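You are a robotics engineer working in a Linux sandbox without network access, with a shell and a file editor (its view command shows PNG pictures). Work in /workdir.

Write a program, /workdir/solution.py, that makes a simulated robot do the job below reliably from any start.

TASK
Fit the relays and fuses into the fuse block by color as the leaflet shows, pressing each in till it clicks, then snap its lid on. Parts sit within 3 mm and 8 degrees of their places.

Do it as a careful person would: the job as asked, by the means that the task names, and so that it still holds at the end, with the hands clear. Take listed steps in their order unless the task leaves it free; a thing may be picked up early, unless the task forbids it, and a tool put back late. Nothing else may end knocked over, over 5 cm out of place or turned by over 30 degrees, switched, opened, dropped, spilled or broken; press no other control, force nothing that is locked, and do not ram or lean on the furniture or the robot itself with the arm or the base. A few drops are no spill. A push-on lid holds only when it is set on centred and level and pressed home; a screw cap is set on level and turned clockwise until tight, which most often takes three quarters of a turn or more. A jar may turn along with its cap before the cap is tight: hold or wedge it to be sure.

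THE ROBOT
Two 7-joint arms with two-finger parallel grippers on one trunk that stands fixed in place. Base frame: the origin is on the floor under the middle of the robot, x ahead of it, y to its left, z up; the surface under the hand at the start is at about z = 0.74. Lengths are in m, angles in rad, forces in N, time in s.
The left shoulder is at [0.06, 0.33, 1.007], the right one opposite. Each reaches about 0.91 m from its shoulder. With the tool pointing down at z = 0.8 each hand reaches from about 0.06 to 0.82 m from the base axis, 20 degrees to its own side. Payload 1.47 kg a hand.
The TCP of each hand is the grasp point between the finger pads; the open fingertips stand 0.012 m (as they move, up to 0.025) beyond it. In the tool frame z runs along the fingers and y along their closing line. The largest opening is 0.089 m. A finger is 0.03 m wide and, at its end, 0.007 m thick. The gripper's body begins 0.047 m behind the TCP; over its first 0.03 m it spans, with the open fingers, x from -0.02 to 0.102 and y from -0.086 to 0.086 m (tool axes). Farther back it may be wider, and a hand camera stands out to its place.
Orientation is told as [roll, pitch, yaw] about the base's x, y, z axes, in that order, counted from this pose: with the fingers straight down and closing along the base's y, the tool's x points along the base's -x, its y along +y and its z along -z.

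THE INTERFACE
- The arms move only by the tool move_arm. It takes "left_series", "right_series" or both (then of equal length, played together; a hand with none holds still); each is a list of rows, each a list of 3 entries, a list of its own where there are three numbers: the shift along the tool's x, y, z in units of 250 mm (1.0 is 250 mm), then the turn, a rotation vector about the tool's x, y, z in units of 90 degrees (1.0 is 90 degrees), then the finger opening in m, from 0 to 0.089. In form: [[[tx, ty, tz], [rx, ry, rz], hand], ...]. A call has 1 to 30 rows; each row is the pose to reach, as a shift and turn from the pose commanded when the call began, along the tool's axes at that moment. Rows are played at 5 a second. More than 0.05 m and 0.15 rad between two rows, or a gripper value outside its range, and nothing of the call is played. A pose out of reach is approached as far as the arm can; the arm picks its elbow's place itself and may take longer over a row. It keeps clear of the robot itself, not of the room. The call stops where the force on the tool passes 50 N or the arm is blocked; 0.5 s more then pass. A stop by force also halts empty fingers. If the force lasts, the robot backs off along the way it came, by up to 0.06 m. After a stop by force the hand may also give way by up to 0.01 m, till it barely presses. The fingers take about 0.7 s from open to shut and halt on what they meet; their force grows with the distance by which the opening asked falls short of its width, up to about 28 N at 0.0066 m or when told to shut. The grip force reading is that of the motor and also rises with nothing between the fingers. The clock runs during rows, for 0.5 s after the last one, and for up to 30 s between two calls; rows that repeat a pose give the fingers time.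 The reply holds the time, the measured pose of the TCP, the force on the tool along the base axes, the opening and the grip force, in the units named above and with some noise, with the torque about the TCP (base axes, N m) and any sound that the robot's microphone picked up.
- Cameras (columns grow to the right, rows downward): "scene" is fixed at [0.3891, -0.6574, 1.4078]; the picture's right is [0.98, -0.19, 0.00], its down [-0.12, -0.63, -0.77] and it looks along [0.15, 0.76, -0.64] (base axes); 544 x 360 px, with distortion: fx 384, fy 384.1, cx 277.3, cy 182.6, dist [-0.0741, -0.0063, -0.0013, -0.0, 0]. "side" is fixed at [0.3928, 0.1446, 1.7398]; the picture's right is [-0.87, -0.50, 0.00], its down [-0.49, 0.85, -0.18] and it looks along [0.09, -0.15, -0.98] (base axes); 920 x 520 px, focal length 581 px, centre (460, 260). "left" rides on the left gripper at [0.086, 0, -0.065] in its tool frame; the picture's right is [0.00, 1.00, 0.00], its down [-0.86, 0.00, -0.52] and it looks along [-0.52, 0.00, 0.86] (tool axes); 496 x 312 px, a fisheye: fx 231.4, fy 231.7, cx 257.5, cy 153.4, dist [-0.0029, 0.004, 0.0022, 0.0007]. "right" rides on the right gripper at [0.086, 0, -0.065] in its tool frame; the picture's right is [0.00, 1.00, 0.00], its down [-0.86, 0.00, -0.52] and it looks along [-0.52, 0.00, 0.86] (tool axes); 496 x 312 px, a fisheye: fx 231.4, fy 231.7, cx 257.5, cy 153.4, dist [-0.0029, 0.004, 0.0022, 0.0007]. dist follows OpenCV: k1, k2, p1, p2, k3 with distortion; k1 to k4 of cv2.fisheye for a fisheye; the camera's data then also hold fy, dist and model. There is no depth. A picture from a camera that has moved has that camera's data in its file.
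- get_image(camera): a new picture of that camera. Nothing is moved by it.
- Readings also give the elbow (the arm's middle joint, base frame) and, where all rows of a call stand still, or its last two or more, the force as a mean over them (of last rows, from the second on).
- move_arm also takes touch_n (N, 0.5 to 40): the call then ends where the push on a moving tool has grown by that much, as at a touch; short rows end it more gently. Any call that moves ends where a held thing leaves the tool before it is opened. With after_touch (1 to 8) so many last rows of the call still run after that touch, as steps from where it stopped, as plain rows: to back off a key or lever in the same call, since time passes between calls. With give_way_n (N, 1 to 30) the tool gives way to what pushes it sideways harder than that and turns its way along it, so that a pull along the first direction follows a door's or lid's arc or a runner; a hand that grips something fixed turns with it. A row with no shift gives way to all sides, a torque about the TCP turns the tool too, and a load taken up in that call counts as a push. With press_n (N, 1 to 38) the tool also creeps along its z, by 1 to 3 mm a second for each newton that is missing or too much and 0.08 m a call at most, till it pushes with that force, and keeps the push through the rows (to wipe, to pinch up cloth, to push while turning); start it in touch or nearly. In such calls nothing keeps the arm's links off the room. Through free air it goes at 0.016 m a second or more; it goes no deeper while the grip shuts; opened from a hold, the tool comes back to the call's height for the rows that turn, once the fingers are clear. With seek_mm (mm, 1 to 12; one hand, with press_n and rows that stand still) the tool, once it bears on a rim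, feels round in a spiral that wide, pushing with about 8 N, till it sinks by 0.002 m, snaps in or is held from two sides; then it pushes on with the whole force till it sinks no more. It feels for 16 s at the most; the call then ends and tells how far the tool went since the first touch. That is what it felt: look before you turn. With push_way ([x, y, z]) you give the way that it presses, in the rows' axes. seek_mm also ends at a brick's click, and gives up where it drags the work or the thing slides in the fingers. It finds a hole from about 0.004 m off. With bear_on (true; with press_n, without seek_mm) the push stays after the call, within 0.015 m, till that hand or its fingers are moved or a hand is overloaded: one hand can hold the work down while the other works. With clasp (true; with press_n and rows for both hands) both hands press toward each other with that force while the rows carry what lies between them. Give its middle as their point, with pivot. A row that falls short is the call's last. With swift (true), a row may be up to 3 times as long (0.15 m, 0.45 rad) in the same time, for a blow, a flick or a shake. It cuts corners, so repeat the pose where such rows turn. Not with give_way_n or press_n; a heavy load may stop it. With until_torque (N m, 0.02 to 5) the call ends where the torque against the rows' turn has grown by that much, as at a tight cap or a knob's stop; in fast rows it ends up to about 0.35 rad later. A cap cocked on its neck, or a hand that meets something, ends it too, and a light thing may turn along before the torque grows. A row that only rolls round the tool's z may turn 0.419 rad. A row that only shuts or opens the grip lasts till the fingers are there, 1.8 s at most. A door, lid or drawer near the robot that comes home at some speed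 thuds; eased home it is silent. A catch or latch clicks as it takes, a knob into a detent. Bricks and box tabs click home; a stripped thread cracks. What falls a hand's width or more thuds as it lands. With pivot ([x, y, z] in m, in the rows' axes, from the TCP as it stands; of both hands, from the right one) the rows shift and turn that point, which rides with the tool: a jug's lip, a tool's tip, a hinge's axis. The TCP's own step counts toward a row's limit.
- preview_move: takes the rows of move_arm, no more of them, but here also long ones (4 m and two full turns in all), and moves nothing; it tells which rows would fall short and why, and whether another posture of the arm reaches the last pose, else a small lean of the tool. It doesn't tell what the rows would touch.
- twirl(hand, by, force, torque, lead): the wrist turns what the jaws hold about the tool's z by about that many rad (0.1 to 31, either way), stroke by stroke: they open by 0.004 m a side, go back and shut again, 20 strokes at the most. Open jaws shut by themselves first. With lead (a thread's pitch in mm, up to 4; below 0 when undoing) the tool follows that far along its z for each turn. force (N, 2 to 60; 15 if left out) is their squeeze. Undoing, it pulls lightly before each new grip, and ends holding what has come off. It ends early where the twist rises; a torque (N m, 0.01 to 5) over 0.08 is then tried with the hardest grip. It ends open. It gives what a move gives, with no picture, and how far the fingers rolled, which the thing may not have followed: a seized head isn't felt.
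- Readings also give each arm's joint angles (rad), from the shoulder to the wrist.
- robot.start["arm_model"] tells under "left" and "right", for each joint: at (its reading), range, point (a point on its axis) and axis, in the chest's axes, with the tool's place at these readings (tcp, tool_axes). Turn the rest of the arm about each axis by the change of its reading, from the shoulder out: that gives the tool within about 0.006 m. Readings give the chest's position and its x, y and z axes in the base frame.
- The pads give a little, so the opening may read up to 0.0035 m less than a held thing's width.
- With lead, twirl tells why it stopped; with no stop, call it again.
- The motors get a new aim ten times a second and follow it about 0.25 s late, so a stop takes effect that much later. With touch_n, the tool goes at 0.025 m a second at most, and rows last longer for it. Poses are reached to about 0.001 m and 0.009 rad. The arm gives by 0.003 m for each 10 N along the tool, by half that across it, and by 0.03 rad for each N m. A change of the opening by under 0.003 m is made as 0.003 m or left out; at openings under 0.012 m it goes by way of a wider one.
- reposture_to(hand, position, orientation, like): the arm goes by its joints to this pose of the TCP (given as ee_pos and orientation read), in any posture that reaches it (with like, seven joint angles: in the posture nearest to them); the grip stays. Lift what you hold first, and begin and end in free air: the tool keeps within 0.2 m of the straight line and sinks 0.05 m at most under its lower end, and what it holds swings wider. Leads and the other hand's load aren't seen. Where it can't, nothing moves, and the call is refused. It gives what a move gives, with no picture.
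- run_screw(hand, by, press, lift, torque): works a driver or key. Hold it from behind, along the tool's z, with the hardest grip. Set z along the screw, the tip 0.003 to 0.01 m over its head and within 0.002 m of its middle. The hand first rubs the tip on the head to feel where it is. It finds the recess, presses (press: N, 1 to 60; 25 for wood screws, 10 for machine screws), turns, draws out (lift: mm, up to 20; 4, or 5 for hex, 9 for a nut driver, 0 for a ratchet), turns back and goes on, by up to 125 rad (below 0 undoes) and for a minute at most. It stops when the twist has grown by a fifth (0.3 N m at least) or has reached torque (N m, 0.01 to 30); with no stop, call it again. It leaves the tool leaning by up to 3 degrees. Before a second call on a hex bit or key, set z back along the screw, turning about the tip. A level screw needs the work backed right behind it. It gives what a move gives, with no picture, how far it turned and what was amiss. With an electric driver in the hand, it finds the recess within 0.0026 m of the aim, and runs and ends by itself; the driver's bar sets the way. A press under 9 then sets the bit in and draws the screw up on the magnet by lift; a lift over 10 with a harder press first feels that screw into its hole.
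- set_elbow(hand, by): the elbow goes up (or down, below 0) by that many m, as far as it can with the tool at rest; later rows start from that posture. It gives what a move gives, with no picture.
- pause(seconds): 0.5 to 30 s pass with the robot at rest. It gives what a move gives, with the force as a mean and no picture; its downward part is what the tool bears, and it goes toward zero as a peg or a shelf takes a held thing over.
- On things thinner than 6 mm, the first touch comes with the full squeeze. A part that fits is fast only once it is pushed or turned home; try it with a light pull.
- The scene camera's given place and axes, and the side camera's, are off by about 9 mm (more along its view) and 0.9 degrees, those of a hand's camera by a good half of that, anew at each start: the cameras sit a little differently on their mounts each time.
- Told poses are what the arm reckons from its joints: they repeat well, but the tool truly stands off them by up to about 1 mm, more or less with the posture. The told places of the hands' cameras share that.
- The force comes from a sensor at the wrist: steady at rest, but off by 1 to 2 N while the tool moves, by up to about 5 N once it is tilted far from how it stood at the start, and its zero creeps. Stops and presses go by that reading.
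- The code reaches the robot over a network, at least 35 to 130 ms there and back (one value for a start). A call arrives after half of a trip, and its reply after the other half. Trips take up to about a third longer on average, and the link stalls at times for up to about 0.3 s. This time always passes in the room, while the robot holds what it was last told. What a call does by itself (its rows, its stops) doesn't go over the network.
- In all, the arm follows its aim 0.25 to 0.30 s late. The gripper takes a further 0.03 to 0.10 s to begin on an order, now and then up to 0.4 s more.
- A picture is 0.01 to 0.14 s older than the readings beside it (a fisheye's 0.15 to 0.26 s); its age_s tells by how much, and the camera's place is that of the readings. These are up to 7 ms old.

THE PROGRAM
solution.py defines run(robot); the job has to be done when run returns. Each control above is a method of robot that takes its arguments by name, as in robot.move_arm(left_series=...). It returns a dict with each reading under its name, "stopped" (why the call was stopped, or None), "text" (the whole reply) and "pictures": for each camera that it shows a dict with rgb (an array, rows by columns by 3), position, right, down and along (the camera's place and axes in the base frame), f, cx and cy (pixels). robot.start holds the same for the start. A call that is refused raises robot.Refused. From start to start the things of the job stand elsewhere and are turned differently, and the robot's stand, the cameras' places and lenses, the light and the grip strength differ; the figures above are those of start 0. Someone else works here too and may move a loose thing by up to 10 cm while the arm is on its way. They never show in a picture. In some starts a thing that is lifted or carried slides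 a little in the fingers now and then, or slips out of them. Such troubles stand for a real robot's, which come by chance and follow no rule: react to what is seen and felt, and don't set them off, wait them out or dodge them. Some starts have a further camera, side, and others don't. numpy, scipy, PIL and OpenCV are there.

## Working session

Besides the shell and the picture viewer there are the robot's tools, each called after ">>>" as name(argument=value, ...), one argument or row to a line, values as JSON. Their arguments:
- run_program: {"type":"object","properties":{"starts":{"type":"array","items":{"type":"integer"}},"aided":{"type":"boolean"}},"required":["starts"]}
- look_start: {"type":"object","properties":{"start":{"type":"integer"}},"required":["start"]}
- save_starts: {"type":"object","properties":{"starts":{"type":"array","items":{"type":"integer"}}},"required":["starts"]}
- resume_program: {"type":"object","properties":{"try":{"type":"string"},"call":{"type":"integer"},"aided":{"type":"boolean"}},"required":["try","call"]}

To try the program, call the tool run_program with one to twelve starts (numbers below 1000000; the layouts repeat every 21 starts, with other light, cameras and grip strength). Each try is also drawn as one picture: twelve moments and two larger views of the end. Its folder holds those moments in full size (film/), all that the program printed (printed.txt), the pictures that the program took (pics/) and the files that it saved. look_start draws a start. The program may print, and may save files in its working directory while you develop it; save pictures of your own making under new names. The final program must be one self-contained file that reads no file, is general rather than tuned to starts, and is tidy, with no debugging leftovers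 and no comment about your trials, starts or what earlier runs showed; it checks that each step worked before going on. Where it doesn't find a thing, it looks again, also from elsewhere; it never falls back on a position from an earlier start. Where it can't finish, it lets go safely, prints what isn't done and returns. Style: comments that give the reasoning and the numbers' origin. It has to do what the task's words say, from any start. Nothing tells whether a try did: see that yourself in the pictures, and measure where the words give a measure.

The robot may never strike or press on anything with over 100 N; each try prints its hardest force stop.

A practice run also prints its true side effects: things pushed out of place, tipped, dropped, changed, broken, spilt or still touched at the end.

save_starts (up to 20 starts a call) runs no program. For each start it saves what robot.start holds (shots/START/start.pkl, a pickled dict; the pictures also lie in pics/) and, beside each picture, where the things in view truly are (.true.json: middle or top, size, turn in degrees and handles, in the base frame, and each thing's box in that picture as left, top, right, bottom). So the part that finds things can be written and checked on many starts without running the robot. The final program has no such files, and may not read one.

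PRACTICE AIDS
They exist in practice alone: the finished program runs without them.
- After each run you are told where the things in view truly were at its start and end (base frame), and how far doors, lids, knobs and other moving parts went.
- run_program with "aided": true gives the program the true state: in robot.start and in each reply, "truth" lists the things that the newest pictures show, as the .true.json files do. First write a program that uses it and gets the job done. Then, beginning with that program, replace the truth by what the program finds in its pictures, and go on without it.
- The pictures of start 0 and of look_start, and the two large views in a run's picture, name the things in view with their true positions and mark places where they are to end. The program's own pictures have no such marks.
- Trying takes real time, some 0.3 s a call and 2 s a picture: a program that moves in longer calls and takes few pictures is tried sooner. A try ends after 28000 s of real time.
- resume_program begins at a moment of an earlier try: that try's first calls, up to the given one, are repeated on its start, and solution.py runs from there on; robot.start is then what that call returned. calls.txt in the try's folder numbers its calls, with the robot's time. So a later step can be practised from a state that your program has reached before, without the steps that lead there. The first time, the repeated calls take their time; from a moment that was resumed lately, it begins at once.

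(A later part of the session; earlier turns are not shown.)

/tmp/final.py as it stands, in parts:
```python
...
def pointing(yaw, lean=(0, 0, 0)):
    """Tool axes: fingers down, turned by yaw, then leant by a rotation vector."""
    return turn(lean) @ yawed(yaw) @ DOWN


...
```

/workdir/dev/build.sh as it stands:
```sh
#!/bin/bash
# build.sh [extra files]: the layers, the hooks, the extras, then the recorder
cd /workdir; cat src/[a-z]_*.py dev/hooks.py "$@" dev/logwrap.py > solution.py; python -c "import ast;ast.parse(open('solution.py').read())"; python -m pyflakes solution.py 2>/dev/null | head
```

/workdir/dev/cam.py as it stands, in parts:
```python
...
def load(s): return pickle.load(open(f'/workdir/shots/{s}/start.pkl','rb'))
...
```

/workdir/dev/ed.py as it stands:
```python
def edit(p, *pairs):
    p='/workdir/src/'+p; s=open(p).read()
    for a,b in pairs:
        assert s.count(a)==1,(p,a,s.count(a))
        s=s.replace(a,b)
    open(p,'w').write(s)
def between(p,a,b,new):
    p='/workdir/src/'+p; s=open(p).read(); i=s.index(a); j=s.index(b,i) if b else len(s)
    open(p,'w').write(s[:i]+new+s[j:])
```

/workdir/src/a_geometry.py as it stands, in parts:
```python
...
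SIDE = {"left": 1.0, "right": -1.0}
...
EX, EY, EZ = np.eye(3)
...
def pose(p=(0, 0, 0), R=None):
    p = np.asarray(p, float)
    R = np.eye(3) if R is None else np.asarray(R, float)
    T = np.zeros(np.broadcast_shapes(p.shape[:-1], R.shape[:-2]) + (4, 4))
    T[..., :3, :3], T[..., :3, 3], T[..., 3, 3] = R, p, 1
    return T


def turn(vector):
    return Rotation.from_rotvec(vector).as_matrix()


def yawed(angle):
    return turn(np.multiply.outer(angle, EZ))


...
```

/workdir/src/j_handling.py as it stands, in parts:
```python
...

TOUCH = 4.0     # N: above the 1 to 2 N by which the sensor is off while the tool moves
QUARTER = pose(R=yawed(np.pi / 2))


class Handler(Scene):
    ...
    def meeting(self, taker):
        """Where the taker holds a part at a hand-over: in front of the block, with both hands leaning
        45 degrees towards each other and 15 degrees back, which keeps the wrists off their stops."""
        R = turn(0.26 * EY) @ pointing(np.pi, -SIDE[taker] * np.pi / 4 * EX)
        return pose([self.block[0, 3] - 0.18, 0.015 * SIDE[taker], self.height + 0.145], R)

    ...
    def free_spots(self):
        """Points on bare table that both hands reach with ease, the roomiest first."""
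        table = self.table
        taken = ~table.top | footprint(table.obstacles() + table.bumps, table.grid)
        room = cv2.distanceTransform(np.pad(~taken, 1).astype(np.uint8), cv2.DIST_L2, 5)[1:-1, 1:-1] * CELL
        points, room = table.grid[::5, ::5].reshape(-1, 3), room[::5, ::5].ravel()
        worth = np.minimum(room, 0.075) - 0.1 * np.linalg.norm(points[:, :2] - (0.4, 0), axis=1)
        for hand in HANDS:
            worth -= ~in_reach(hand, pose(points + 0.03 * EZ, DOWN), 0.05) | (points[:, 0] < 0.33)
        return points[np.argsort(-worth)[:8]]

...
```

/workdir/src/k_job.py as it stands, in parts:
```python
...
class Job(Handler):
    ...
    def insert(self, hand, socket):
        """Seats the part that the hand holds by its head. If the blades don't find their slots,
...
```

```bash
cd /workdir && cat src/k_job.py; sed -n 286,400p src/j_handling.py
```

```text
# ---------------------------------------------------------------- the job

PATIENCE = 6000     # s: four times what the job takes


def rocking(T, tilt, twist):
    """Poses that twist T to and fro about the upright while its lean goes round twice."""
    phase = np.linspace(0, 2 * np.pi, 11)[1:]
    lean = tilt * np.sin(phase / 2)
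    turns = np.stack([lean * np.sin(2 * phase), lean * np.cos(2 * phase), twist * np.sin(phase)], 1)
    return pose(T[:3, 3], turn(turns) @ T[:3, :3])


class Job(Handler):
    """Fills the sockets in the leaflet's order and closes the block."""

    def __init__(self, robot):
        super().__init__(robot)
        self.attempts_to_put_down = 0

    def push_home(self, hand, home, entry, tilt, twist):
        """Presses the load down towards the tool pose home till it clicks; returns whether it did.

        Giving way sideways lets the lead-in centre it. If it stays more than entry over home it stands
        on the rim, and the hand feels round for the hole. A slight tilt or twist makes it catch on the
        collar, so it is rocked as the push grows; 32 N keep the jolt at the end well under 100 N.
        """
        arms = self.arms

        def press(force, poses, **options):
            arms.press(hand, force, poses, **options)
            debug("      press", force, *options, np.round((arms.tool(hand) - home)[:3, 3] * 1e3, 1), arms.force(hand), (arms.reading["stopped"] or "")[24:80])
            return arms.tool(hand)[2, 3] - home[2, 3]

        arms.rest(hand)
        zero, pivot = arms.force(hand), self.held[hand].pose[:3, 3].tolist()
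        arms.sounds.clear()
        for force in (9, 15):
            left = press(force, [arms.tool(hand)] * 7, give_way_n=1.5)
        if left > entry and not arms.clicked():
            arms.relax(hand, zero)
            left = press(15, [arms.tool(hand)] * 3, seek_mm=5)
        for force in (19, 23, 27, 30, 32):
            if not arms.clicked() and abs(left) < 7.5 * MM:
                left = press(force, rocking(arms.tool(hand), tilt, twist), pivot=pivot)
            if not arms.clicked() and abs(left) < 7.5 * MM and force > 20:
                left = press(force, [arms.tool(hand)] * 7, give_way_n=1.5)
        arms.relax(hand, zero)
        return arms.clicked()

    def tamp(self, hand, top):
        """Presses with shut fingers on what stands at or over a point, harder and harder, till it clicks.
        Returns whether it did, and how far over the point the fingers ended."""
        arms = self.arms
        arms.jaws(hand, 0)
        T = pose(top, arms.tool(hand)[:3, :3]) @ pose(-fingertip(0) * EZ)
        arms.straight(hand, moved(T, 0.025 * EZ))
        arms.rest(hand)
        zero = arms.force(hand)
        arms.sounds.clear()
        touched = self.feel_to(hand, moved(T, -5 * MM * EZ)) > 1.5 * MM
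        for force in (12, 18, 24, 28, 32):
            # A part that stays high is cocked, and would give way to a hard push with a jolt.
            if touched and not arms.clicked() and (force == 12 or arms.tool(hand)[2, 3] < T[2, 3] + 7.5 * MM):
                arms.press(hand, force, [arms.tool(hand)] * 7, give_way_n=2.0)
                debug("      tamp", force, np.round((arms.tool(hand) - T)[:3, 3] * 1e3, 1), arms.force(hand))
        arms.relax(hand, zero)
        left = arms.tool(hand)[2, 3] - T[2, 3]
        arms.straight(hand, moved(T, 0.05 * EZ))
        return arms.clicked(), left

    def aim(self, hand, socket):
        """The tool's pose that has the held part in its seat, the handier way round."""
        tools = self.blocks[hand] @ seat(socket) @ pose(R=yawed(np.array([0, np.pi]))) @ inv(self.held[hand].pose)
        cost = np.abs(posture(hand, tools)[:, 6] - np.pi) + 10 * ~in_reach(hand, moved(tools, 0.05 * EZ), 0.004)
        return tools[cost.argmin()]

    def by_head(self, hand):
        """Whether the hold still does for pushing: along the part, with the tips clear of the collar."""
        part = self.held[hand]
        tips = apply(inv(part.pose), np.array([[x, 0, fingertip(self.width(hand))] for x in (-15 * MM, 0, 15 * MM)]))
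        return (part.pose[2, 2] < -0.9 and np.abs(tips[1, :2]).max() < 8 * MM
                and tips[:, 2].min() > 6.5 * MM and tips[1, 2] < part.shape.size[2] - 4 * MM)

    def enter(self, hand, home, height, entry, tilt, twist):
        """Lowers the load from over the tool pose home and pushes it there; height is where it first
        may touch. Returns whether it clicked, and whether it is at least in its place."""
        self.carry(hand, moved(home, 0.05 * EZ))
        with self.watching(hand):
            if self.feel_to(hand, moved(home, (height + 4 * MM) * EZ)) > 3 * MM:
                return False, False
        clicked = self.push_home(hand, home, entry, tilt, twist)
        return clicked, clicked or abs(self.arms.tool(hand)[2, 3] - home[2, 3]) < 6 * MM

    def insert(self, hand, socket):
        """Seats the part that the hand holds by its head. If the blades don't find their slots,
        it is looked at again, and a big relay is also tried a quarter turn round."""
        seated, shape = self.blocks[hand] @ seat(socket), self.held[hand].shape
        for attempt in range(3):
            if attempt:
                self.inspect(hand)
            if attempt == 2 and shape is BIG_RELAY:
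                self.hold(hand, self.held[hand].at(self.held[hand].pose @ QUARTER))
            if not self.by_head(hand):
                raise Trouble("it has slid in the fingers")
            self.park(OTHER[hand])
            clicked, placed_in = self.enter(hand, self.aim(hand, socket), BLADE, 7.5 * MM, 0.025, 0.04)
            if placed_in:
                break
            self.rise(hand)
            self.arms.rest(hand, 3)
            if self.arms.gap(hand) < 3 * MM:        # its blades held it back in the socket
                break
            self.check_grip(hand)
        else:
            raise Trouble("it does not go into its socket")
        self.let_go(hand, 3.5 * MM)
        if not (clicked and self.arms.clicked()):   # let go of, a part that has jammed in the hold can right itself
            clicked, left = self.tamp(hand, seated[:3, 3] + shape.size[2] * EZ)
            if not clicked and left < -2.5 * MM:
                raise self.lost("it did not stay in its socket", seated[:3, 3])
            if not clicked:
                self.table.add(Part(socket[0], moved(seated, left * EZ), 0.2))
                raise Trouble("it did not click")
        self.table.seated.append(socket)

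    def locate(self, known):
        """Makes sure of a thing's place, and of whatever has gone astray."""
        table, point = self.table, self.astray
        self.astray = None
        if point is not None or not known():
            self.search(lambda: known() and (point is None or table.complete()), point)
        if not known():
            raise Trouble("it is nowhere to be seen")

    def choose(self, kind, home):
        """What to do next for a part of this kind: take it, or first get it or a neighbour clear."""
        table = self.table
        parts = [part for part in table.parts if part.kind == kind]
        plan = best_of(plan_part(table, part, home, self.failures) for part in parts)
        if plan is None or plan.room < 2 * MM or plan.worth < 1:
            plan = best_of([plan] + [plan_drag(table, part, self.failures) for part in parts])
        return plan or best_of(plan_part(table, other, None, self.failures) for other in table.parts
                               if other.kind != kind and gaps(other.boxes, parts[0].boxes).min() < 0.02)

    def scrutinise(self, part):
        """A closer look at a part that is hard to get at or was hard to make out."""
        table, views = self.table, self.study(part.centre)
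        table.parts.remove(part)
        better = table.refit(part.kind, part.centre, views)
        if better is None and not table.confirm(part, views):
            raise self.lost("it is not where it was", part.centre)
        if better is None:
            table.add(part)
        (better or part).studied = True

    def fit(self, socket):
        kind, table = socket[0], self.table
        for _ in range(8):
            self.locate(lambda: any(part.kind == kind for part in table.parts))
            plan = self.choose(kind, self.block @ seat(socket))
            if plan is None:
                raise Trouble("the fingers can't get at it")
            part, hand = plan.thing, plan.hand
            debug(kind, plan.use, hand, "room %.1f worth %.1f" % (plan.room * 1e3, plan.worth), "t", self.arms.reading["t"])
            if not part.studied and (plan.room < 3 * MM or part.score < 0.5 or abs(part.pose[2, :3]).max() < 0.99):
                self.scrutinise(part)
                continue
            self.approach(plan)
            if plan.use == "drag":
                self.drag(plan)
                continue
            self.take(plan)
            if plan.use == "fit":
                return self.insert(hand, socket)
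            if plan.use == "pass":
                self.pass_on(hand)
                return self.insert(OTHER[hand], socket)
            self.put_down(hand)
        raise Trouble("it could not be got into a hand by its head")

    def take_lid(self):
        table = self.table
        self.locate(lambda: table.lid is not None)
        plan = plan_lid(table, self.failures)
        if plan is None:
            raise Trouble("the fingers can't get at its handle")
        debug("lid", plan.hand, "room %.1f worth %.1f" % (plan.room * 1e3, plan.worth), plan.hold[2].round(3).tolist())
        if not table.confirm_lid([self.hover(plan)]):
            table.lid = None
            raise self.lost("it is not where it was", plan.thing.centre)
        plan.thing.pose, table.lid = table.lid, None
        self.take(plan)
        return plan.hand

    def close(self):
        """Sets the lid on and presses it home. Its rim has to find the block's edge all round, so it is
        measured in the hand first. If it does not snap, it is left on the block, to be taken anew."""
        hand = next((h for h in HANDS if self.held[h] is not None), None) or self.take_lid()

        def home():
            held = self.held[hand].pose
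            return lid_home(self.blocks[hand], self.arms.tool(hand) @ held) @ inv(held)

        for _ in range(2):
            self.carry(hand, moved(home(), 0.05 * EZ))
            self.inspect_lid(hand)
            if self.enter(hand, home(), LID_OVERLAP, 2.8 * MM, 0.01, 0.015)[0]:
                self.let_go(hand, 5 * MM)
                if not self.arms.clicked():
                    raise self.lost("it came off again", self.block[:3, 3])
                return
            with self.watching(hand):
                self.rise(hand)
        self.abandon(hand)
        raise Trouble("it did not snap on")

    def recover(self):
        """Gets both hands clear, and empty of parts; in the last resort just where they are."""
        for hand in HANDS:
            if self.held[hand] is not None and self.arms.gap(hand) < 3 * MM:
                self.hold(hand, None)
                self.astray = self.arms.tool(hand)[:3, 3]
            self.rise(hand)
        for hand in HANDS:
            if self.held[hand] is not None and self.held[hand].kind != "lid":
                self.attempts_to_put_down += 1
                (self.put_down if self.attempts_to_put_down < 3 else self.abandon)(hand)
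        self.attempts_to_put_down = 0

    def persist(self, name, step, tries):
        """Tries a step till it works; returns whether it did."""
        for _ in range(tries):
            if self.arms.reading["t"] > PATIENCE:
                break
            try:
                self.recover()
                step()
                return True
            except (Trouble, ValueError, IndexError, cv2.error) as trouble:     # a fit can also break down
                print(f"{name}: {trouble}")
                debug("TROUBLE", name, trouble, "" if isinstance(trouble, Trouble) else "CRASH " + __import__("traceback").format_exc())
        return False

    def assemble(self):
        """Does what it can, and returns what is left undone.

        A part that defeats it gets another turn after the others, which may have been in its way.
        The lid goes on only over a full block.
        """
        def empty():
            return [socket for socket in SOCKETS if socket not in self.table.seated]

        for tries in (8, 4):
            for socket in empty():
                self.persist(f"{socket[0]} part", lambda: self.fit(socket), tries)
        if not empty() and self.persist("lid", self.close, 5):
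            return []
        return [f"the {socket[0]} part is not fitted" for socket in empty()] + ["the lid is not on"]

    def withdraw(self):
        """Ends with both hands empty and well clear of the work."""
        for hand in sorted(HANDS, key=lambda h: self.held[h] is not None):
            with contextlib.suppress(Trouble):
                if self.held[hand] is not None:
                    self.abandon(hand)
                self.rise(hand)
                self.park(hand)


def run(robot):
    job = Job(robot)
    undone = job.assemble() if job.persist("looking round", job.survey, 3) else ["nothing is fitted"]
    job.withdraw()
    print("Not done: " + "; ".join(undone) if undone else "All parts are fitted and the lid is snapped on.")
    debug("RESULT", undone, job.arms.reading["t"])
        arms.rest(hand)
        debug("   down %.1f" % (1e3 * (arms.tool(hand)[2, 3] - T[2, 3])), arms.force(hand) - zero)
        arms.relax(hand, zero)

    def abandon(self, hand):
        """Lowers the load where it is till it rests on something, and lets go of it."""
        T = self.arms.tool(hand)
        self.arms.rest(hand)
        zero, drop = self.arms.force(hand), lowest(T, self.arms.boxes(hand)) - self.height
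        self.arms.straight(hand, moved(T, -drop * EZ), step=4 * MM, touch_n=3.0)
        self.arms.relax(hand, zero)
        self.astray = self.arms.tool(hand)[:3, 3]
        self.let_go(hand, 5 * MM)


def fit_held(sights, part, tool):
    """How a held thing sits in the tool's frame. Returns (score, thing).

    It is mostly within 2 mm of how it was taken. It may also have slid and turned between the pads,
    and a big relay, being square, may have lain a quarter turn from how it seemed to.
    """
    outline, spread = OUTLINES[part.shape], np.array([2.5 * MM, 0.7 * MM, 2.5 * MM, 0, 0.12, 0])

    def fit(T, handicap=0.0):
        for blur, size in ((2.0, 1.0), (1.0, 0.3)):
            score, T = outline.refine(sights, part.stuff, T, tool[:3, :3], size * spread, blur, 0.008 * size ** 2)
        return score - handicap, T

    pads, shifts = pose(0.018 * EZ), np.arange(-24, 25, 3) * MM
    slides = tool @ stepped(pads, [(x, 0, z, 0, angle, 0) for x in shifts for z in shifts
                                   for angle in np.radians(np.arange(-36, 37, 12))]) @ inv(pads) @ part.pose
    scores = outline.score(sights, part.stuff, slides, 2.0)
    score, T = max(fit(tool @ part.pose), fit(slides[scores.argmax()], 0.08), key=lambda f: f[0])
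    if part.shape is BIG_RELAY:
        score, T = max((score, T), fit(T @ QUARTER, 0.02), key=lambda f: f[0])
    return score, squared(part.at(inv(tool) @ T))


def squared(part):
    """A held part as the pads force it to be: centred between them, with a face flat on each."""
    R = part.pose[:3, :3]
    normal = R[:, np.abs(R[1]).argmax()]
    normal = normal * np.sign(normal[1])
    middle = part.shape.hull[0]
    centre = (part.pose @ middle)[:3, 3] * (1, 0, 1)
    return part.at(pose(centre, turn(np.cross(normal, EY)) @ R) @ inv(middle))
```

```bash
cd /workdir && python - <<'E'
import sys; sys.path.insert(0,'dev')
from ed import edit
edit('j_handling.py',
('''        45 degrees towards each other and 15 degrees back, which keeps the wrists off their stops."""
        R = turn(0.26 * EY) @ pointing(np.pi, -SIDE[taker] * np.pi / 4 * EX)
        return pose([self.block[0, 3] - 0.18, 0.015 * SIDE[taker], self.height + 0.145], R)''',
'''        45 degrees towards each other and 15 degrees back, which keeps the wrists off their stops."""
        R = turn(0.26 * EY) @ pointing(np.pi, -SIDE[taker] * np.pi / 4 * EX)
        return pose([self.block[0, 3] - WORKPLACE, 0.015 * SIDE[taker], self.height + 0.145], R)'''),
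('''        worth = np.minimum(room, 0.075) - 0.1 * np.linalg.norm(points[:, :2] - (0.4, 0), axis=1)
''','''        aside = np.linalg.norm(points[:, :2] - (self.block[0, 3] - WORKPLACE, 0), axis=1)
        worth = np.minimum(room, 0.075) - 0.1 * aside
'''),
('''QUARTER = pose(R=yawed(np.pi / 2))
''','''WORKPLACE = 0.14    # m before the block: a part that slips there has 0.2 m to roll before the table's edge
QUARTER = pose(R=yawed(np.pi / 2))
'''),
('TOUCH = 4.0     # N','TOUCH = 4.0         # N'))
E
dev/build.sh; cat dev/hooks.py | head -40
```

```text
debug = print
import pickle as _pickle
def _state(job):
    t = job.table
    P = lambda p: p and (p.kind, p.pose, p.score, p.slotted, p.studied)
    return dict(errors={h: e.error for h, e in job.eyes.items()}, woods={h: e.wood for h, e in job.eyes.items()}, block=job.block, blocks=job.blocks,
                table={k: getattr(t, k) for k in ('lid', 'leaflet', 'strips', 'seated', 'clutter', 'board', 'headroom', 'bumps')}, top=np.packbits(t.top), bare=np.packbits(t.bare), parts=[P(p) for p in t.parts],
                held={h: P(p) for h, p in job.held.items()}, opening=job.arms.opening, failures=job.failures, astray=job.astray)
def _restore(job, s):
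    def P(a):
        if a is None: return None
        p = Part(*a[:4]); p.studied = a[4]; return p
    for h in HANDS: job.eyes[h].error, job.eyes[h].wood = s['errors'][h], s['woods'][h]; job.held[h] = P(s['held'][h]); job.arms.load[h] = job.held[h].boxes if job.held[h] else []
    job.block, job.blocks, job.failures, job.astray = s['block'], s['blocks'], s['failures'], s['astray']
    job.arms.opening = dict(s['opening'])
    t = job.table = Table(job.block); t.__dict__.update(s['table']); t.parts = [P(p) for p in s['parts']]
    t.top = np.unpackbits(s['top'])[:t.top.size].reshape(t.top.shape) > 0
    if 'bare' in s: t.bare = np.unpackbits(s['bare'])[:t.top.size].reshape(t.top.shape) > 0
def _truth(job, hand, tag):
    part = job.held[hand]
    if part is None or not getattr(job, '_truth', None): return
    tool = job.arms.tool(hand); T = tool @ part.pose
    c = (T @ (pose(0.0275 * EZ) if part.kind == 'lid' else part.shape.hull[0]))[:3, 3]
    tr = [t for t in job._truth if part.kind in t['name'].split() and np.linalg.norm(t['centre'] - c) < .04]
    if tr: print('      ~truth', tag, 'err(tool)', ((c - tr[0]['centre']) @ tool[:3, :3] * 1e3).round(1), 'tilt %.0f vs %s' % (np.degrees(np.arccos(np.clip(T[2, 2], -1, 1))), tr[0]['tilt']), 'yaw', tr[0]['yaw'])
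def _wrap(name, before=None, after=None):
    plain = getattr(Job, name)
    def f(job, *a, **k):
        if before: before(job, *a)
        r = plain(job, *a, **k)
        if after: after(job, *a)
        return r
    setattr(Job, name, f)
def _note(tag):
    return lambda job, *a: job.robot.note(tag, state=_state(job), hand=a[0] if a and isinstance(a[0], str) else None)
def _pic(job, hand):
    job._truth = job.robot.log[-1][2].get('truth')
_wrap('picture', after=_pic)
```

>>> run_program(
  starts=[149,151,152,153,154,155,156,157],
  aided=true,
)

```text
start 149: the program ran to its end; ended at 1456 s after 943 calls; force stops 0; side effects: none; picture: runs/043_start149/film.png
truly, at the start (base frame, m): red fuse middle [0.617, 0.141, 0.744], turned 133.0 degrees; yellow fuse middle [0.412, 0.053, 0.744], turned -37.0 degrees; blue fuse middle [0.775, 0.206, 0.744], turned 141.0 degrees; green fuse middle [0.533, 0.136, 0.744], turned -98.0 degrees; brown fuse middle [0.319, 0.049, 0.744], turned -61.0 degrees; orange fuse middle [0.594, 0.119, 0.744], turned -141.0 degrees; white fuse middle [0.726, 0.142, 0.744], turned 175.0 degrees; black relay middle [0.622, -0.174, 0.754], turned 130.0 degrees; grey relay middle [0.482, -0.295, 0.754], turned 172.0 degrees; black relay middle [0.413, -0.175, 0.754], turned -85.0 degrees; purple relay middle [0.727, -0.166, 0.748], turned -64.0 degrees; teal relay middle [0.472, -0.173, 0.748], turned 146.0 degrees; fuse block lid middle [0.7, -0.02, 0.767], turned -90.0 degrees; spacer sleeve middle [0.503, -0.44, 0.751], turned -90.0 degrees; carbon drag washer middle [0.58, -0.443, 0.761], turned -90.0 degrees
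truly, at the end (base frame, m): red fuse middle [0.511, 0.064, 0.775], turned -90.0 degrees; yellow fuse middle [0.511, 0.036, 0.775], turned 90.0 degrees; blue fuse middle [0.511, 0.008, 0.775], turned -90.0 degrees; green fuse middle [0.511, -0.02, 0.775], turned 90.0 degrees; brown fuse middle [0.511, -0.048, 0.775], turned 90.0 degrees; orange fuse middle [0.511, -0.076, 0.776], turned -90.0 degrees; white fuse middle [0.511, -0.104, 0.775], turned -90.0 degrees; black relay middle [0.565, -0.03, 0.777], turned -90.0 degrees; grey relay middle [0.565, 0.016, 0.777], turned -90.0 degrees; black relay middle [0.565, 0.062, 0.777], turned -90.0 degrees; purple relay middle [0.565, -0.072, 0.777], turned -90.0 degrees; teal relay middle [0.565, -0.108, 0.777], turned -90.0 degrees; fuse block lid middle [0.54, -0.02, 0.791], turned -90.0 degrees; decoy wing middle [0.466, 0.55, 0.759], turned -180.0 degrees; spacer sleeve middle [0.503, -0.44, 0.751], turned -90.0 degrees; main gear middle [0.503, -0.515, 0.744], turned -90.0 degrees
 581 TROUBLE red part the fingers got no proper hold 
 844 TROUBLE brown part it slipped out of the left hand 
 943 RESULT [] 1456.1

start 151: the program ran to its end; ended at 1620 s after 1013 calls; force stops 0; side effects: none; picture: runs/043_start151/film.png
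truly, at the start (base frame, m): red fuse middle [0.63, 0.291, 0.744], turned 102.0 degrees; yellow fuse middle [0.373, 0.077, 0.744], turned 13.0 degrees; blue fuse middle [0.744, 0.226, 0.744], turned 82.0 degrees; green fuse middle [0.544, 0.16, 0.751], turned 99.0 degrees; brown fuse middle [0.403, 0.133, 0.744], turned 100.0 degrees; orange fuse middle [0.596, 0.179, 0.744], turned 50.0 degrees; white fuse middle [0.707, 0.295, 0.744], turned 82.0 degrees; black relay middle [0.666, -0.22, 0.754], turned 160.0 degrees; grey relay middle [0.614, -0.29, 0.754], turned -126.0 degrees; black relay middle [0.418, -0.216, 0.754], turned 34.0 degrees; purple relay middle [0.809, -0.228, 0.748], turned -82.0 degrees; teal relay middle [0.683, -0.107, 0.748], turned -7.0 degrees; fuse block lid middle [0.698, 0.048, 0.767], turned -88.0 degrees; spacer sleeve middle [0.503, -0.39, 0.751], turned -90.0 degrees; carbon drag washer middle [0.58, -0.393, 0.761], turned -90.0 degrees; decoy wing middle [0.466, 0.6, 0.759], turned 180.0 degrees
truly, at the end (base frame, m): red fuse middle [0.511, 0.114, 0.775], turned 90.0 degrees; yellow fuse middle [0.511, 0.086, 0.775], turned 90.0 degrees; blue fuse middle [0.511, 0.058, 0.775], turned -90.0 degrees; green fuse middle [0.511, 0.03, 0.776], turned -90.0 degrees; brown fuse middle [0.511, 0.002, 0.775], turned 90.0 degrees; orange fuse middle [0.511, -0.026, 0.775], turned -90.0 degrees; white fuse middle [0.511, -0.054, 0.775], turned 90.0 degrees; black relay middle [0.565, 0.02, 0.777], turned -90.0 degrees; grey relay middle [0.565, 0.066, 0.777], turned -90.0 degrees; black relay middle [0.565, 0.112, 0.777], turned -90.0 degrees; purple relay middle [0.565, -0.022, 0.777], turned -90.0 degrees; teal relay middle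 [0.565, -0.058, 0.777], turned -90.0 degrees; fuse block lid middle [0.54, 0.03, 0.791], turned -90.0 degrees; main gear middle [0.503, -0.465, 0.744], turned -90.0 degrees; spacer sleeve middle [0.503, -0.39, 0.751], turned -90.0 degrees; decoy wing middle [0.466, 0.6, 0.759], turned 180.0 degrees
 110 TROUBLE grey part the fingers got no proper hold 
 187 TROUBLE black part it slipped out of the right hand 
 545 TROUBLE blue part the left hand was stopped on its way: stopped in row 7 (left hand): the held thing left
 663 TROUBLE yellow part it slipped out of the right hand 
1013 RESULT [] 1620.3

start 152: the program ran to its end; ended at 1410 s after 907 calls; force stops 0; side effects: none; picture: runs/043_start152/film.png
truly, at the start (base frame, m): red fuse middle [0.683, 0.201, 0.744], turned 136.0 degrees; yellow fuse middle [0.404, 0.099, 0.744], turned 85.0 degrees; blue fuse middle [0.756, 0.093, 0.744], turned -132.0 degrees; green fuse middle [0.447, -0.041, 0.744], turned 35.0 degrees; brown fuse middle [0.409, 0.169, 0.744], turned 162.0 degrees; orange fuse middle [0.546, 0.209, 0.744], turned 88.0 degrees; white fuse middle [0.788, 0.18, 0.744], turned 93.0 degrees; black relay middle [0.651, -0.275, 0.764], turned 0.0 degrees; grey relay middle [0.535, -0.275, 0.764], turned 0.0 degrees; black relay middle [0.396, -0.11, 0.754], turned 23.0 degrees; purple relay middle [0.739, -0.222, 0.748], turned 54.0 degrees; teal relay middle [0.599, -0.222, 0.748], turned 49.0 degrees; fuse block lid middle [0.669, -0.064, 0.767], turned -90.0 degrees; decoy wing middle [0.466, 0.5, 0.759], turned 180.0 degrees
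truly, at the end (base frame, m): red fuse middle [0.511, 0.014, 0.775], turned 90.0 degrees; yellow fuse middle [0.511, -0.014, 0.775], turned 90.0 degrees; blue fuse middle [0.511, -0.042, 0.775], turned 90.0 degrees; green fuse middle [0.511, -0.07, 0.775], turned 90.0 degrees; brown fuse middle [0.511, -0.098, 0.775], turned -90.0 degrees; orange fuse middle [0.511, -0.126, 0.775], turned 90.0 degrees; white fuse middle [0.511, -0.154, 0.775], turned 90.0 degrees; black relay middle [0.565, 0.012, 0.777], turned 90.0 degrees; grey relay middle [0.565, -0.034, 0.777], turned 90.0 degrees; black relay middle [0.565, -0.08, 0.777], turned -90.0 degrees; purple relay middle [0.565, -0.122, 0.777], turned -90.0 degrees; teal relay middle [0.565, -0.158, 0.777], turned 90.0 degrees; fuse block lid middle [0.54, -0.07, 0.791], turned -90.0 degrees; decoy wing middle [0.466, 0.5, 0.759], turned 180.0 degrees; spacer sleeve middle [0.503, -0.49, 0.751], turned -90.0 degrees; main gear middle [0.503, -0.565, 0.744], turned -90.0 degrees
 454 TROUBLE blue part it slipped out of the left hand 
 480 TROUBLE blue part the fingers got no proper hold 
 795 TROUBLE brown part it slipped out of the right hand 
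 907 RESULT [] 1410.0

start 153: the program ran to its end; ended at 1176 s after 782 calls; force stops 0; side effects: none; picture: runs/043_start153/film.png
truly, at the start (base frame, m): red fuse middle [0.633, 0.185, 0.762], turned 0.0 degrees; yellow fuse middle [0.558, 0.251, 0.744], turned 90.0 degrees; blue fuse middle [0.73, 0.138, 0.744], turned -51.0 degrees; green fuse middle [0.46, -0.002, 0.744], turned 42.0 degrees; brown fuse middle [0.384, 0.18, 0.744], turned 103.0 degrees; orange fuse middle [0.609, 0.129, 0.744], turned 89.0 degrees; white fuse middle [0.696, 0.256, 0.744], turned 67.0 degrees; black relay middle [0.597, -0.282, 0.754], turned -115.0 degrees; grey relay middle [0.535, -0.225, 0.764], turned 0.0 degrees; black relay middle [0.532, -0.322, 0.754], turned 159.0 degrees; purple relay middle [0.685, -0.295, 0.748], turned 179.0 degrees; teal relay middle [0.619, -0.075, 0.748], turned -78.0 degrees; fuse block lid middle [0.7, -0.02, 0.767], turned -90.0 degrees; spacer sleeve middle [0.503, -0.44, 0.751], turned -90.0 degrees; carbon drag washer middle [0.58, -0.443, 0.761], turned -90.0 degrees
truly, at the end (base frame, m): red fuse middle [0.511, 0.064, 0.775], turned 90.0 degrees; yellow fuse middle [0.511, 0.036, 0.775], turned 90.0 degrees; blue fuse middle [0.511, 0.008, 0.775], turned 90.0 degrees; green fuse middle [0.511, -0.02, 0.775], turned 90.0 degrees; brown fuse middle [0.511, -0.048, 0.775], turned 90.0 degrees; orange fuse middle [0.511, -0.076, 0.775], turned 90.0 degrees; white fuse middle [0.511, -0.104, 0.775], turned 90.0 degrees; black relay middle [0.565, -0.03, 0.777], turned -90.0 degrees; grey relay middle [0.565, 0.016, 0.777], turned -90.0 degrees; black relay middle [0.565, 0.062, 0.777], turned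 -90.0 degrees; purple relay middle [0.565, -0.072, 0.777], turned -90.0 degrees; teal relay middle [0.565, -0.108, 0.777], turned -90.0 degrees; fuse block lid middle [0.54, -0.02, 0.791], turned -90.0 degrees; decoy wing middle [0.466, 0.55, 0.759], turned -180.0 degrees; spacer sleeve middle [0.503, -0.44, 0.751], turned -90.0 degrees; main gear middle [0.503, -0.515, 0.744], turned -90.0 degrees
 782 RESULT [] 1176.0

start 154: the program ran to its end; ended at 1426 s after 933 calls; force stops 0; side effects: none; picture: runs/043_start154/film.png
truly, at the start (base frame, m): red fuse middle [0.622, 0.16, 0.744], turned -136.0 degrees; yellow fuse middle [0.464, -0.01, 0.744], turned 148.0 degrees; blue fuse middle [0.744, 0.025, 0.744], turned -30.0 degrees; green fuse middle [0.594, 0.046, 0.744], turned 17.0 degrees; brown fuse middle [0.503, 0.124, 0.744], turned -13.0 degrees; orange fuse middle [0.677, 0.017, 0.744], turned -166.0 degrees; white fuse middle [0.768, 0.148, 0.744], turned 171.0 degrees; black relay middle [0.596, -0.411, 0.754], turned -170.0 degrees; grey relay middle [0.585, -0.325, 0.764], turned 0.0 degrees; black relay middle [0.476, -0.256, 0.754], turned 62.0 degrees; purple relay middle [0.747, -0.408, 0.748], turned 23.0 degrees; teal relay middle [0.54, -0.252, 0.748], turned 132.0 degrees; fuse block lid middle [0.727, -0.161, 0.767], turned -93.0 degrees; spacer sleeve middle [0.553, -0.54, 0.751], turned -90.0 degrees; carbon drag washer middle [0.63, -0.543, 0.761], turned -90.0 degrees
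truly, at the end (base frame, m): red fuse middle [0.561, -0.036, 0.775], turned 90.0 degrees; yellow fuse middle [0.561, -0.064, 0.775], turned -90.0 degrees; blue fuse middle [0.561, -0.092, 0.775], turned -90.0 degrees; green fuse middle [0.561, -0.12, 0.775], turned 90.0 degrees; brown fuse middle [0.561, -0.148, 0.775], turned 90.0 degrees; orange fuse middle [0.561, -0.176, 0.775], turned 90.0 degrees; white fuse middle [0.561, -0.204, 0.775], turned 90.0 degrees; black relay middle [0.615, -0.13, 0.777], turned 90.0 degrees; grey relay middle [0.615, -0.084, 0.777], turned 90.0 degrees; black relay middle [0.615, -0.038, 0.777], turned -90.0 degrees; purple relay middle [0.615, -0.172, 0.777], turned 90.0 degrees; teal relay middle [0.615, -0.208, 0.777], turned 90.0 degrees; fuse block lid middle [0.59, -0.12, 0.791], turned -90.0 degrees; decoy wing middle [0.516, 0.45, 0.759], turned -180.0 degrees; spacer sleeve middle [0.553, -0.54, 0.751], turned -90.0 degrees; main gear middle [0.553, -0.615, 0.744], turned -90.0 degrees
 213 TROUBLE black part the black one is not where it was 
 442 TROUBLE green part the fingers got no proper hold 
 933 RESULT [] 1426.0

start 155: the program ran to its end; ended at 1342 s after 846 calls; force stops 0; side effects: none; picture: runs/043_start155/film.png
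truly, at the start (base frame, m): red fuse middle [0.683, 0.085, 0.762], turned 0.0 degrees; yellow fuse middle [0.568, 0.193, 0.744], turned 123.0 degrees; blue fuse middle [0.797, 0.157, 0.744], turned 4.0 degrees; green fuse middle [0.451, 0.044, 0.744], turned -47.0 degrees; brown fuse middle [0.409, 0.144, 0.744], turned 16.0 degrees; orange fuse middle [0.634, 0.161, 0.744], turned 143.0 degrees; white fuse middle [0.732, 0.157, 0.744], turned 152.0 degrees; black relay middle [0.717, -0.264, 0.754], turned 0.0 degrees; grey relay middle [0.59, -0.263, 0.758], turned -102.0 degrees; black relay middle [0.414, -0.14, 0.754], turned 117.0 degrees; purple relay middle [0.783, -0.254, 0.748], turned -20.0 degrees; teal relay middle [0.66, -0.288, 0.748], turned -23.0 degrees; fuse block lid middle [0.738, -0.102, 0.767], turned -91.0 degrees; spacer sleeve middle [0.553, -0.54, 0.751], turned -90.0 degrees; decoy wing middle [0.516, 0.45, 0.759], turned 180.0 degrees; carbon drag washer middle [0.63, -0.543, 0.761], turned -90.0 degrees
truly, at the end (base frame, m): red fuse middle [0.561, -0.036, 0.775], turned 90.0 degrees; yellow fuse middle [0.561, -0.064, 0.775], turned 90.0 degrees; blue fuse middle [0.561, -0.092, 0.775], turned -90.0 degrees; green fuse middle [0.561, -0.12, 0.775], turned 90.0 degrees; brown fuse middle [0.561, -0.148, 0.775], turned 90.0 degrees; orange fuse middle [0.561, -0.176, 0.775], turned 90.0 degrees; white fuse middle [0.561, -0.204, 0.775], turned 90.0 degrees; black relay middle [0.615, -0.13, 0.777], turned 90.0 degrees; grey relay middle [0.615, -0.084, 0.777], turned -90.0 degrees; black relay middle [0.615, -0.038, 0.777], turned -90.0 degrees; purple relay middle [0.615, -0.172, 0.777], turned 90.0 degrees; teal relay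 middle [0.615, -0.208, 0.777], turned 90.0 degrees; fuse block lid middle [0.59, -0.12, 0.791], turned -90.0 degrees; decoy wing middle [0.516, 0.45, 0.759], turned 180.0 degrees; spacer sleeve middle [0.553, -0.54, 0.751], turned -90.0 degrees; main gear middle [0.553, -0.615, 0.744], turned -90.0 degrees
 846 RESULT [] 1341.6

start 156: the program ran to its end; ended at 1323 s after 853 calls; force stops 0; side effects: none; picture: runs/043_start156/film.png
truly, at the start (base frame, m): red fuse middle [0.597, 0.256, 0.744], turned 33.0 degrees; yellow fuse middle [0.372, 0.059, 0.744], turned -145.0 degrees; blue fuse middle [0.731, 0.14, 0.744], turned -117.0 degrees; green fuse middle [0.498, 0.121, 0.744], turned -114.0 degrees; brown fuse middle [0.405, 0.236, 0.744], turned -106.0 degrees; orange fuse middle [0.598, 0.119, 0.744], turned -72.0 degrees; white fuse middle [0.673, 0.185, 0.762], turned 0.0 degrees; black relay middle [0.614, -0.137, 0.754], turned 90.0 degrees; grey relay middle [0.565, -0.164, 0.754], turned -147.0 degrees; black relay middle [0.43, -0.013, 0.754], turned 96.0 degrees; purple relay middle [0.734, -0.17, 0.748], turned -12.0 degrees; teal relay middle [0.66, -0.308, 0.748], turned -24.0 degrees; fuse block lid middle [0.7, -0.02, 0.767], turned -90.0 degrees; spacer sleeve middle [0.503, -0.44, 0.751], turned -90.0 degrees; carbon drag washer middle [0.58, -0.443, 0.761], turned -90.0 degrees
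truly, at the end (base frame, m): red fuse middle [0.511, 0.064, 0.775], turned 90.0 degrees; yellow fuse middle [0.511, 0.036, 0.775], turned 90.0 degrees; blue fuse middle [0.511, 0.008, 0.776], turned 90.0 degrees; green fuse middle [0.511, -0.02, 0.776], turned 90.0 degrees; brown fuse middle [0.511, -0.048, 0.776], turned 90.0 degrees; orange fuse middle [0.511, -0.076, 0.775], turned -90.0 degrees; white fuse middle [0.511, -0.104, 0.775], turned 90.0 degrees; black relay middle [0.565, -0.03, 0.777], turned -90.0 degrees; black relay middle [0.565, 0.062, 0.777], turned -90.0 degrees; purple relay middle [0.565, -0.072, 0.777], turned -90.0 degrees; teal relay middle [0.565, -0.108, 0.777], turned -90.0 degrees; fuse block lid middle [0.54, -0.02, 0.791], turned -90.0 degrees; decoy wing middle [0.466, 0.55, 0.759], turned 180.0 degrees; spacer sleeve middle [0.503, -0.44, 0.751], turned -90.0 degrees; main gear middle [0.503, -0.515, 0.744], turned -90.0 degrees; carbon drag washer middle [0.58, -0.443, 0.761], turned -90.0 degrees
 853 RESULT [] 1322.6

start 157: the program ran to its end; ended at 1650 s after 1021 calls; force stops 0; side effects: none; picture: runs/043_start157/film.png
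truly, at the start (base frame, m): red fuse middle [0.633, 0.285, 0.762], turned 0.0 degrees; yellow fuse middle [0.575, 0.355, 0.744], turned -129.0 degrees; blue fuse middle [0.75, 0.33, 0.744], turned -104.0 degrees; green fuse middle [0.477, 0.225, 0.744], turned -127.0 degrees; brown fuse middle [0.46, 0.327, 0.744], turned -165.0 degrees; orange fuse middle [0.593, 0.285, 0.762], turned 0.0 degrees; white fuse middle [0.707, 0.329, 0.744], turned -125.0 degrees; black relay middle [0.656, -0.059, 0.754], turned -135.0 degrees; grey relay middle [0.451, -0.003, 0.754], turned -153.0 degrees; black relay middle [0.371, 0.015, 0.754], turned 153.0 degrees; purple relay middle [0.825, -0.181, 0.748], turned 148.0 degrees; teal relay middle [0.639, -0.179, 0.748], turned 55.0 degrees; fuse block lid middle [0.691, 0.1, 0.767], turned -90.0 degrees; decoy wing middle [0.466, 0.65, 0.759], turned 180.0 degrees; spacer sleeve middle [0.503, -0.34, 0.751], turned -90.0 degrees; carbon drag washer middle [0.58, -0.343, 0.761], turned -90.0 degrees
truly, at the end (base frame, m): red fuse middle [0.511, 0.164, 0.775], turned 90.0 degrees; yellow fuse middle [0.511, 0.136, 0.775], turned 90.0 degrees; blue fuse middle [0.511, 0.108, 0.775], turned 90.0 degrees; green fuse middle [0.511, 0.08, 0.775], turned -90.0 degrees; brown fuse middle [0.511, 0.052, 0.775], turned 90.0 degrees; orange fuse middle [0.511, 0.024, 0.775], turned 90.0 degrees; white fuse middle [0.511, -0.004, 0.775], turned -90.0 degrees; black relay middle [0.565, 0.07, 0.777], turned 90.0 degrees; grey relay middle [0.565, 0.116, 0.777], turned -90.0 degrees; black relay middle [0.565, 0.162, 0.777], turned 90.0 degrees; purple relay middle [0.565, 0.028, 0.777], turned -90.0 degrees; fuse block lid middle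 [0.54, 0.08, 0.791], turned -90.0 degrees; main gear middle [0.503, -0.415, 0.744], turned -90.0 degrees; spacer sleeve middle [0.503, -0.34, 0.751], turned -90.0 degrees; steel drag washer middle [0.58, -0.407, 0.761], turned -90.0 degrees; decoy wing middle [0.466, 0.65, 0.759], turned 180.0 degrees
 384 TROUBLE purple part it slipped out of the right hand 
 408 TROUBLE purple part it slipped out of the left hand 
 749 TROUBLE white part it slipped out of the right hand 
 855 TROUBLE brown part it is not where it was 
1021 RESULT [] 1649.7
```

```bash
cd /workdir && cat > dev/t_omit.py <<'E'
import pickle,sys,numpy as np
for run,kind in [a.split(':') for a in sys.argv[1:]]:
    log=pickle.load(open(f'runs/{run}/log.pkl','rb'))
    last=None
    for i,c in enumerate(log):
        for t in (c[2].get('truth') or []):
            if kind in t['name'].split(): last=(i,t['name'],np.round(t['centre'],4),t.get('tilt'),t.get('yaw'))
    print(run,len(log),last)
E
python dev/t_omit.py 043_start156:grey 043_start157:teal; ls runs/042_start144/pics | tail -12; cat dev/contact.py
```

```text
043_start156 854 (853, 'grey relay', array([0.565, 0.016, 0.777]), 2, -90.0)
043_start157 1022 (1021, 'teal relay', array([ 0.565, -0.008,  0.777]), 0, 90.0)
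779_left.json
779_left.png
781_right.json
781_right.png
805_left.json
805_left.png
815_left.json
815_left.png
818_right.json
818_right.png
821_right.json
821_right.png
import cv2,glob,numpy as np,sys
f=sorted(glob.glob(f'/workdir/runs/{sys.argv[1]}/pics/*.png'),key=lambda f:int(f.split('/')[-1].split('_')[0]))
n=int(sys.argv[3])
f=[x for x in f if int(x.split('/')[-1].split('_')[0])>=int(sys.argv[2])][:n]
ims=[]
for x in f:
    im=cv2.resize(cv2.imread(x),(496,312)); cv2.putText(im,x.split('/')[-1],(5,20),0,0.6,(0,255,255),2); ims.append(im)
while len(ims)%4: ims.append(0*ims[0])
cv2.imwrite('/tmp/m.png',np.vstack([np.hstack(ims[i:i+4]) for i in range(0,len(ims),4)]))
```

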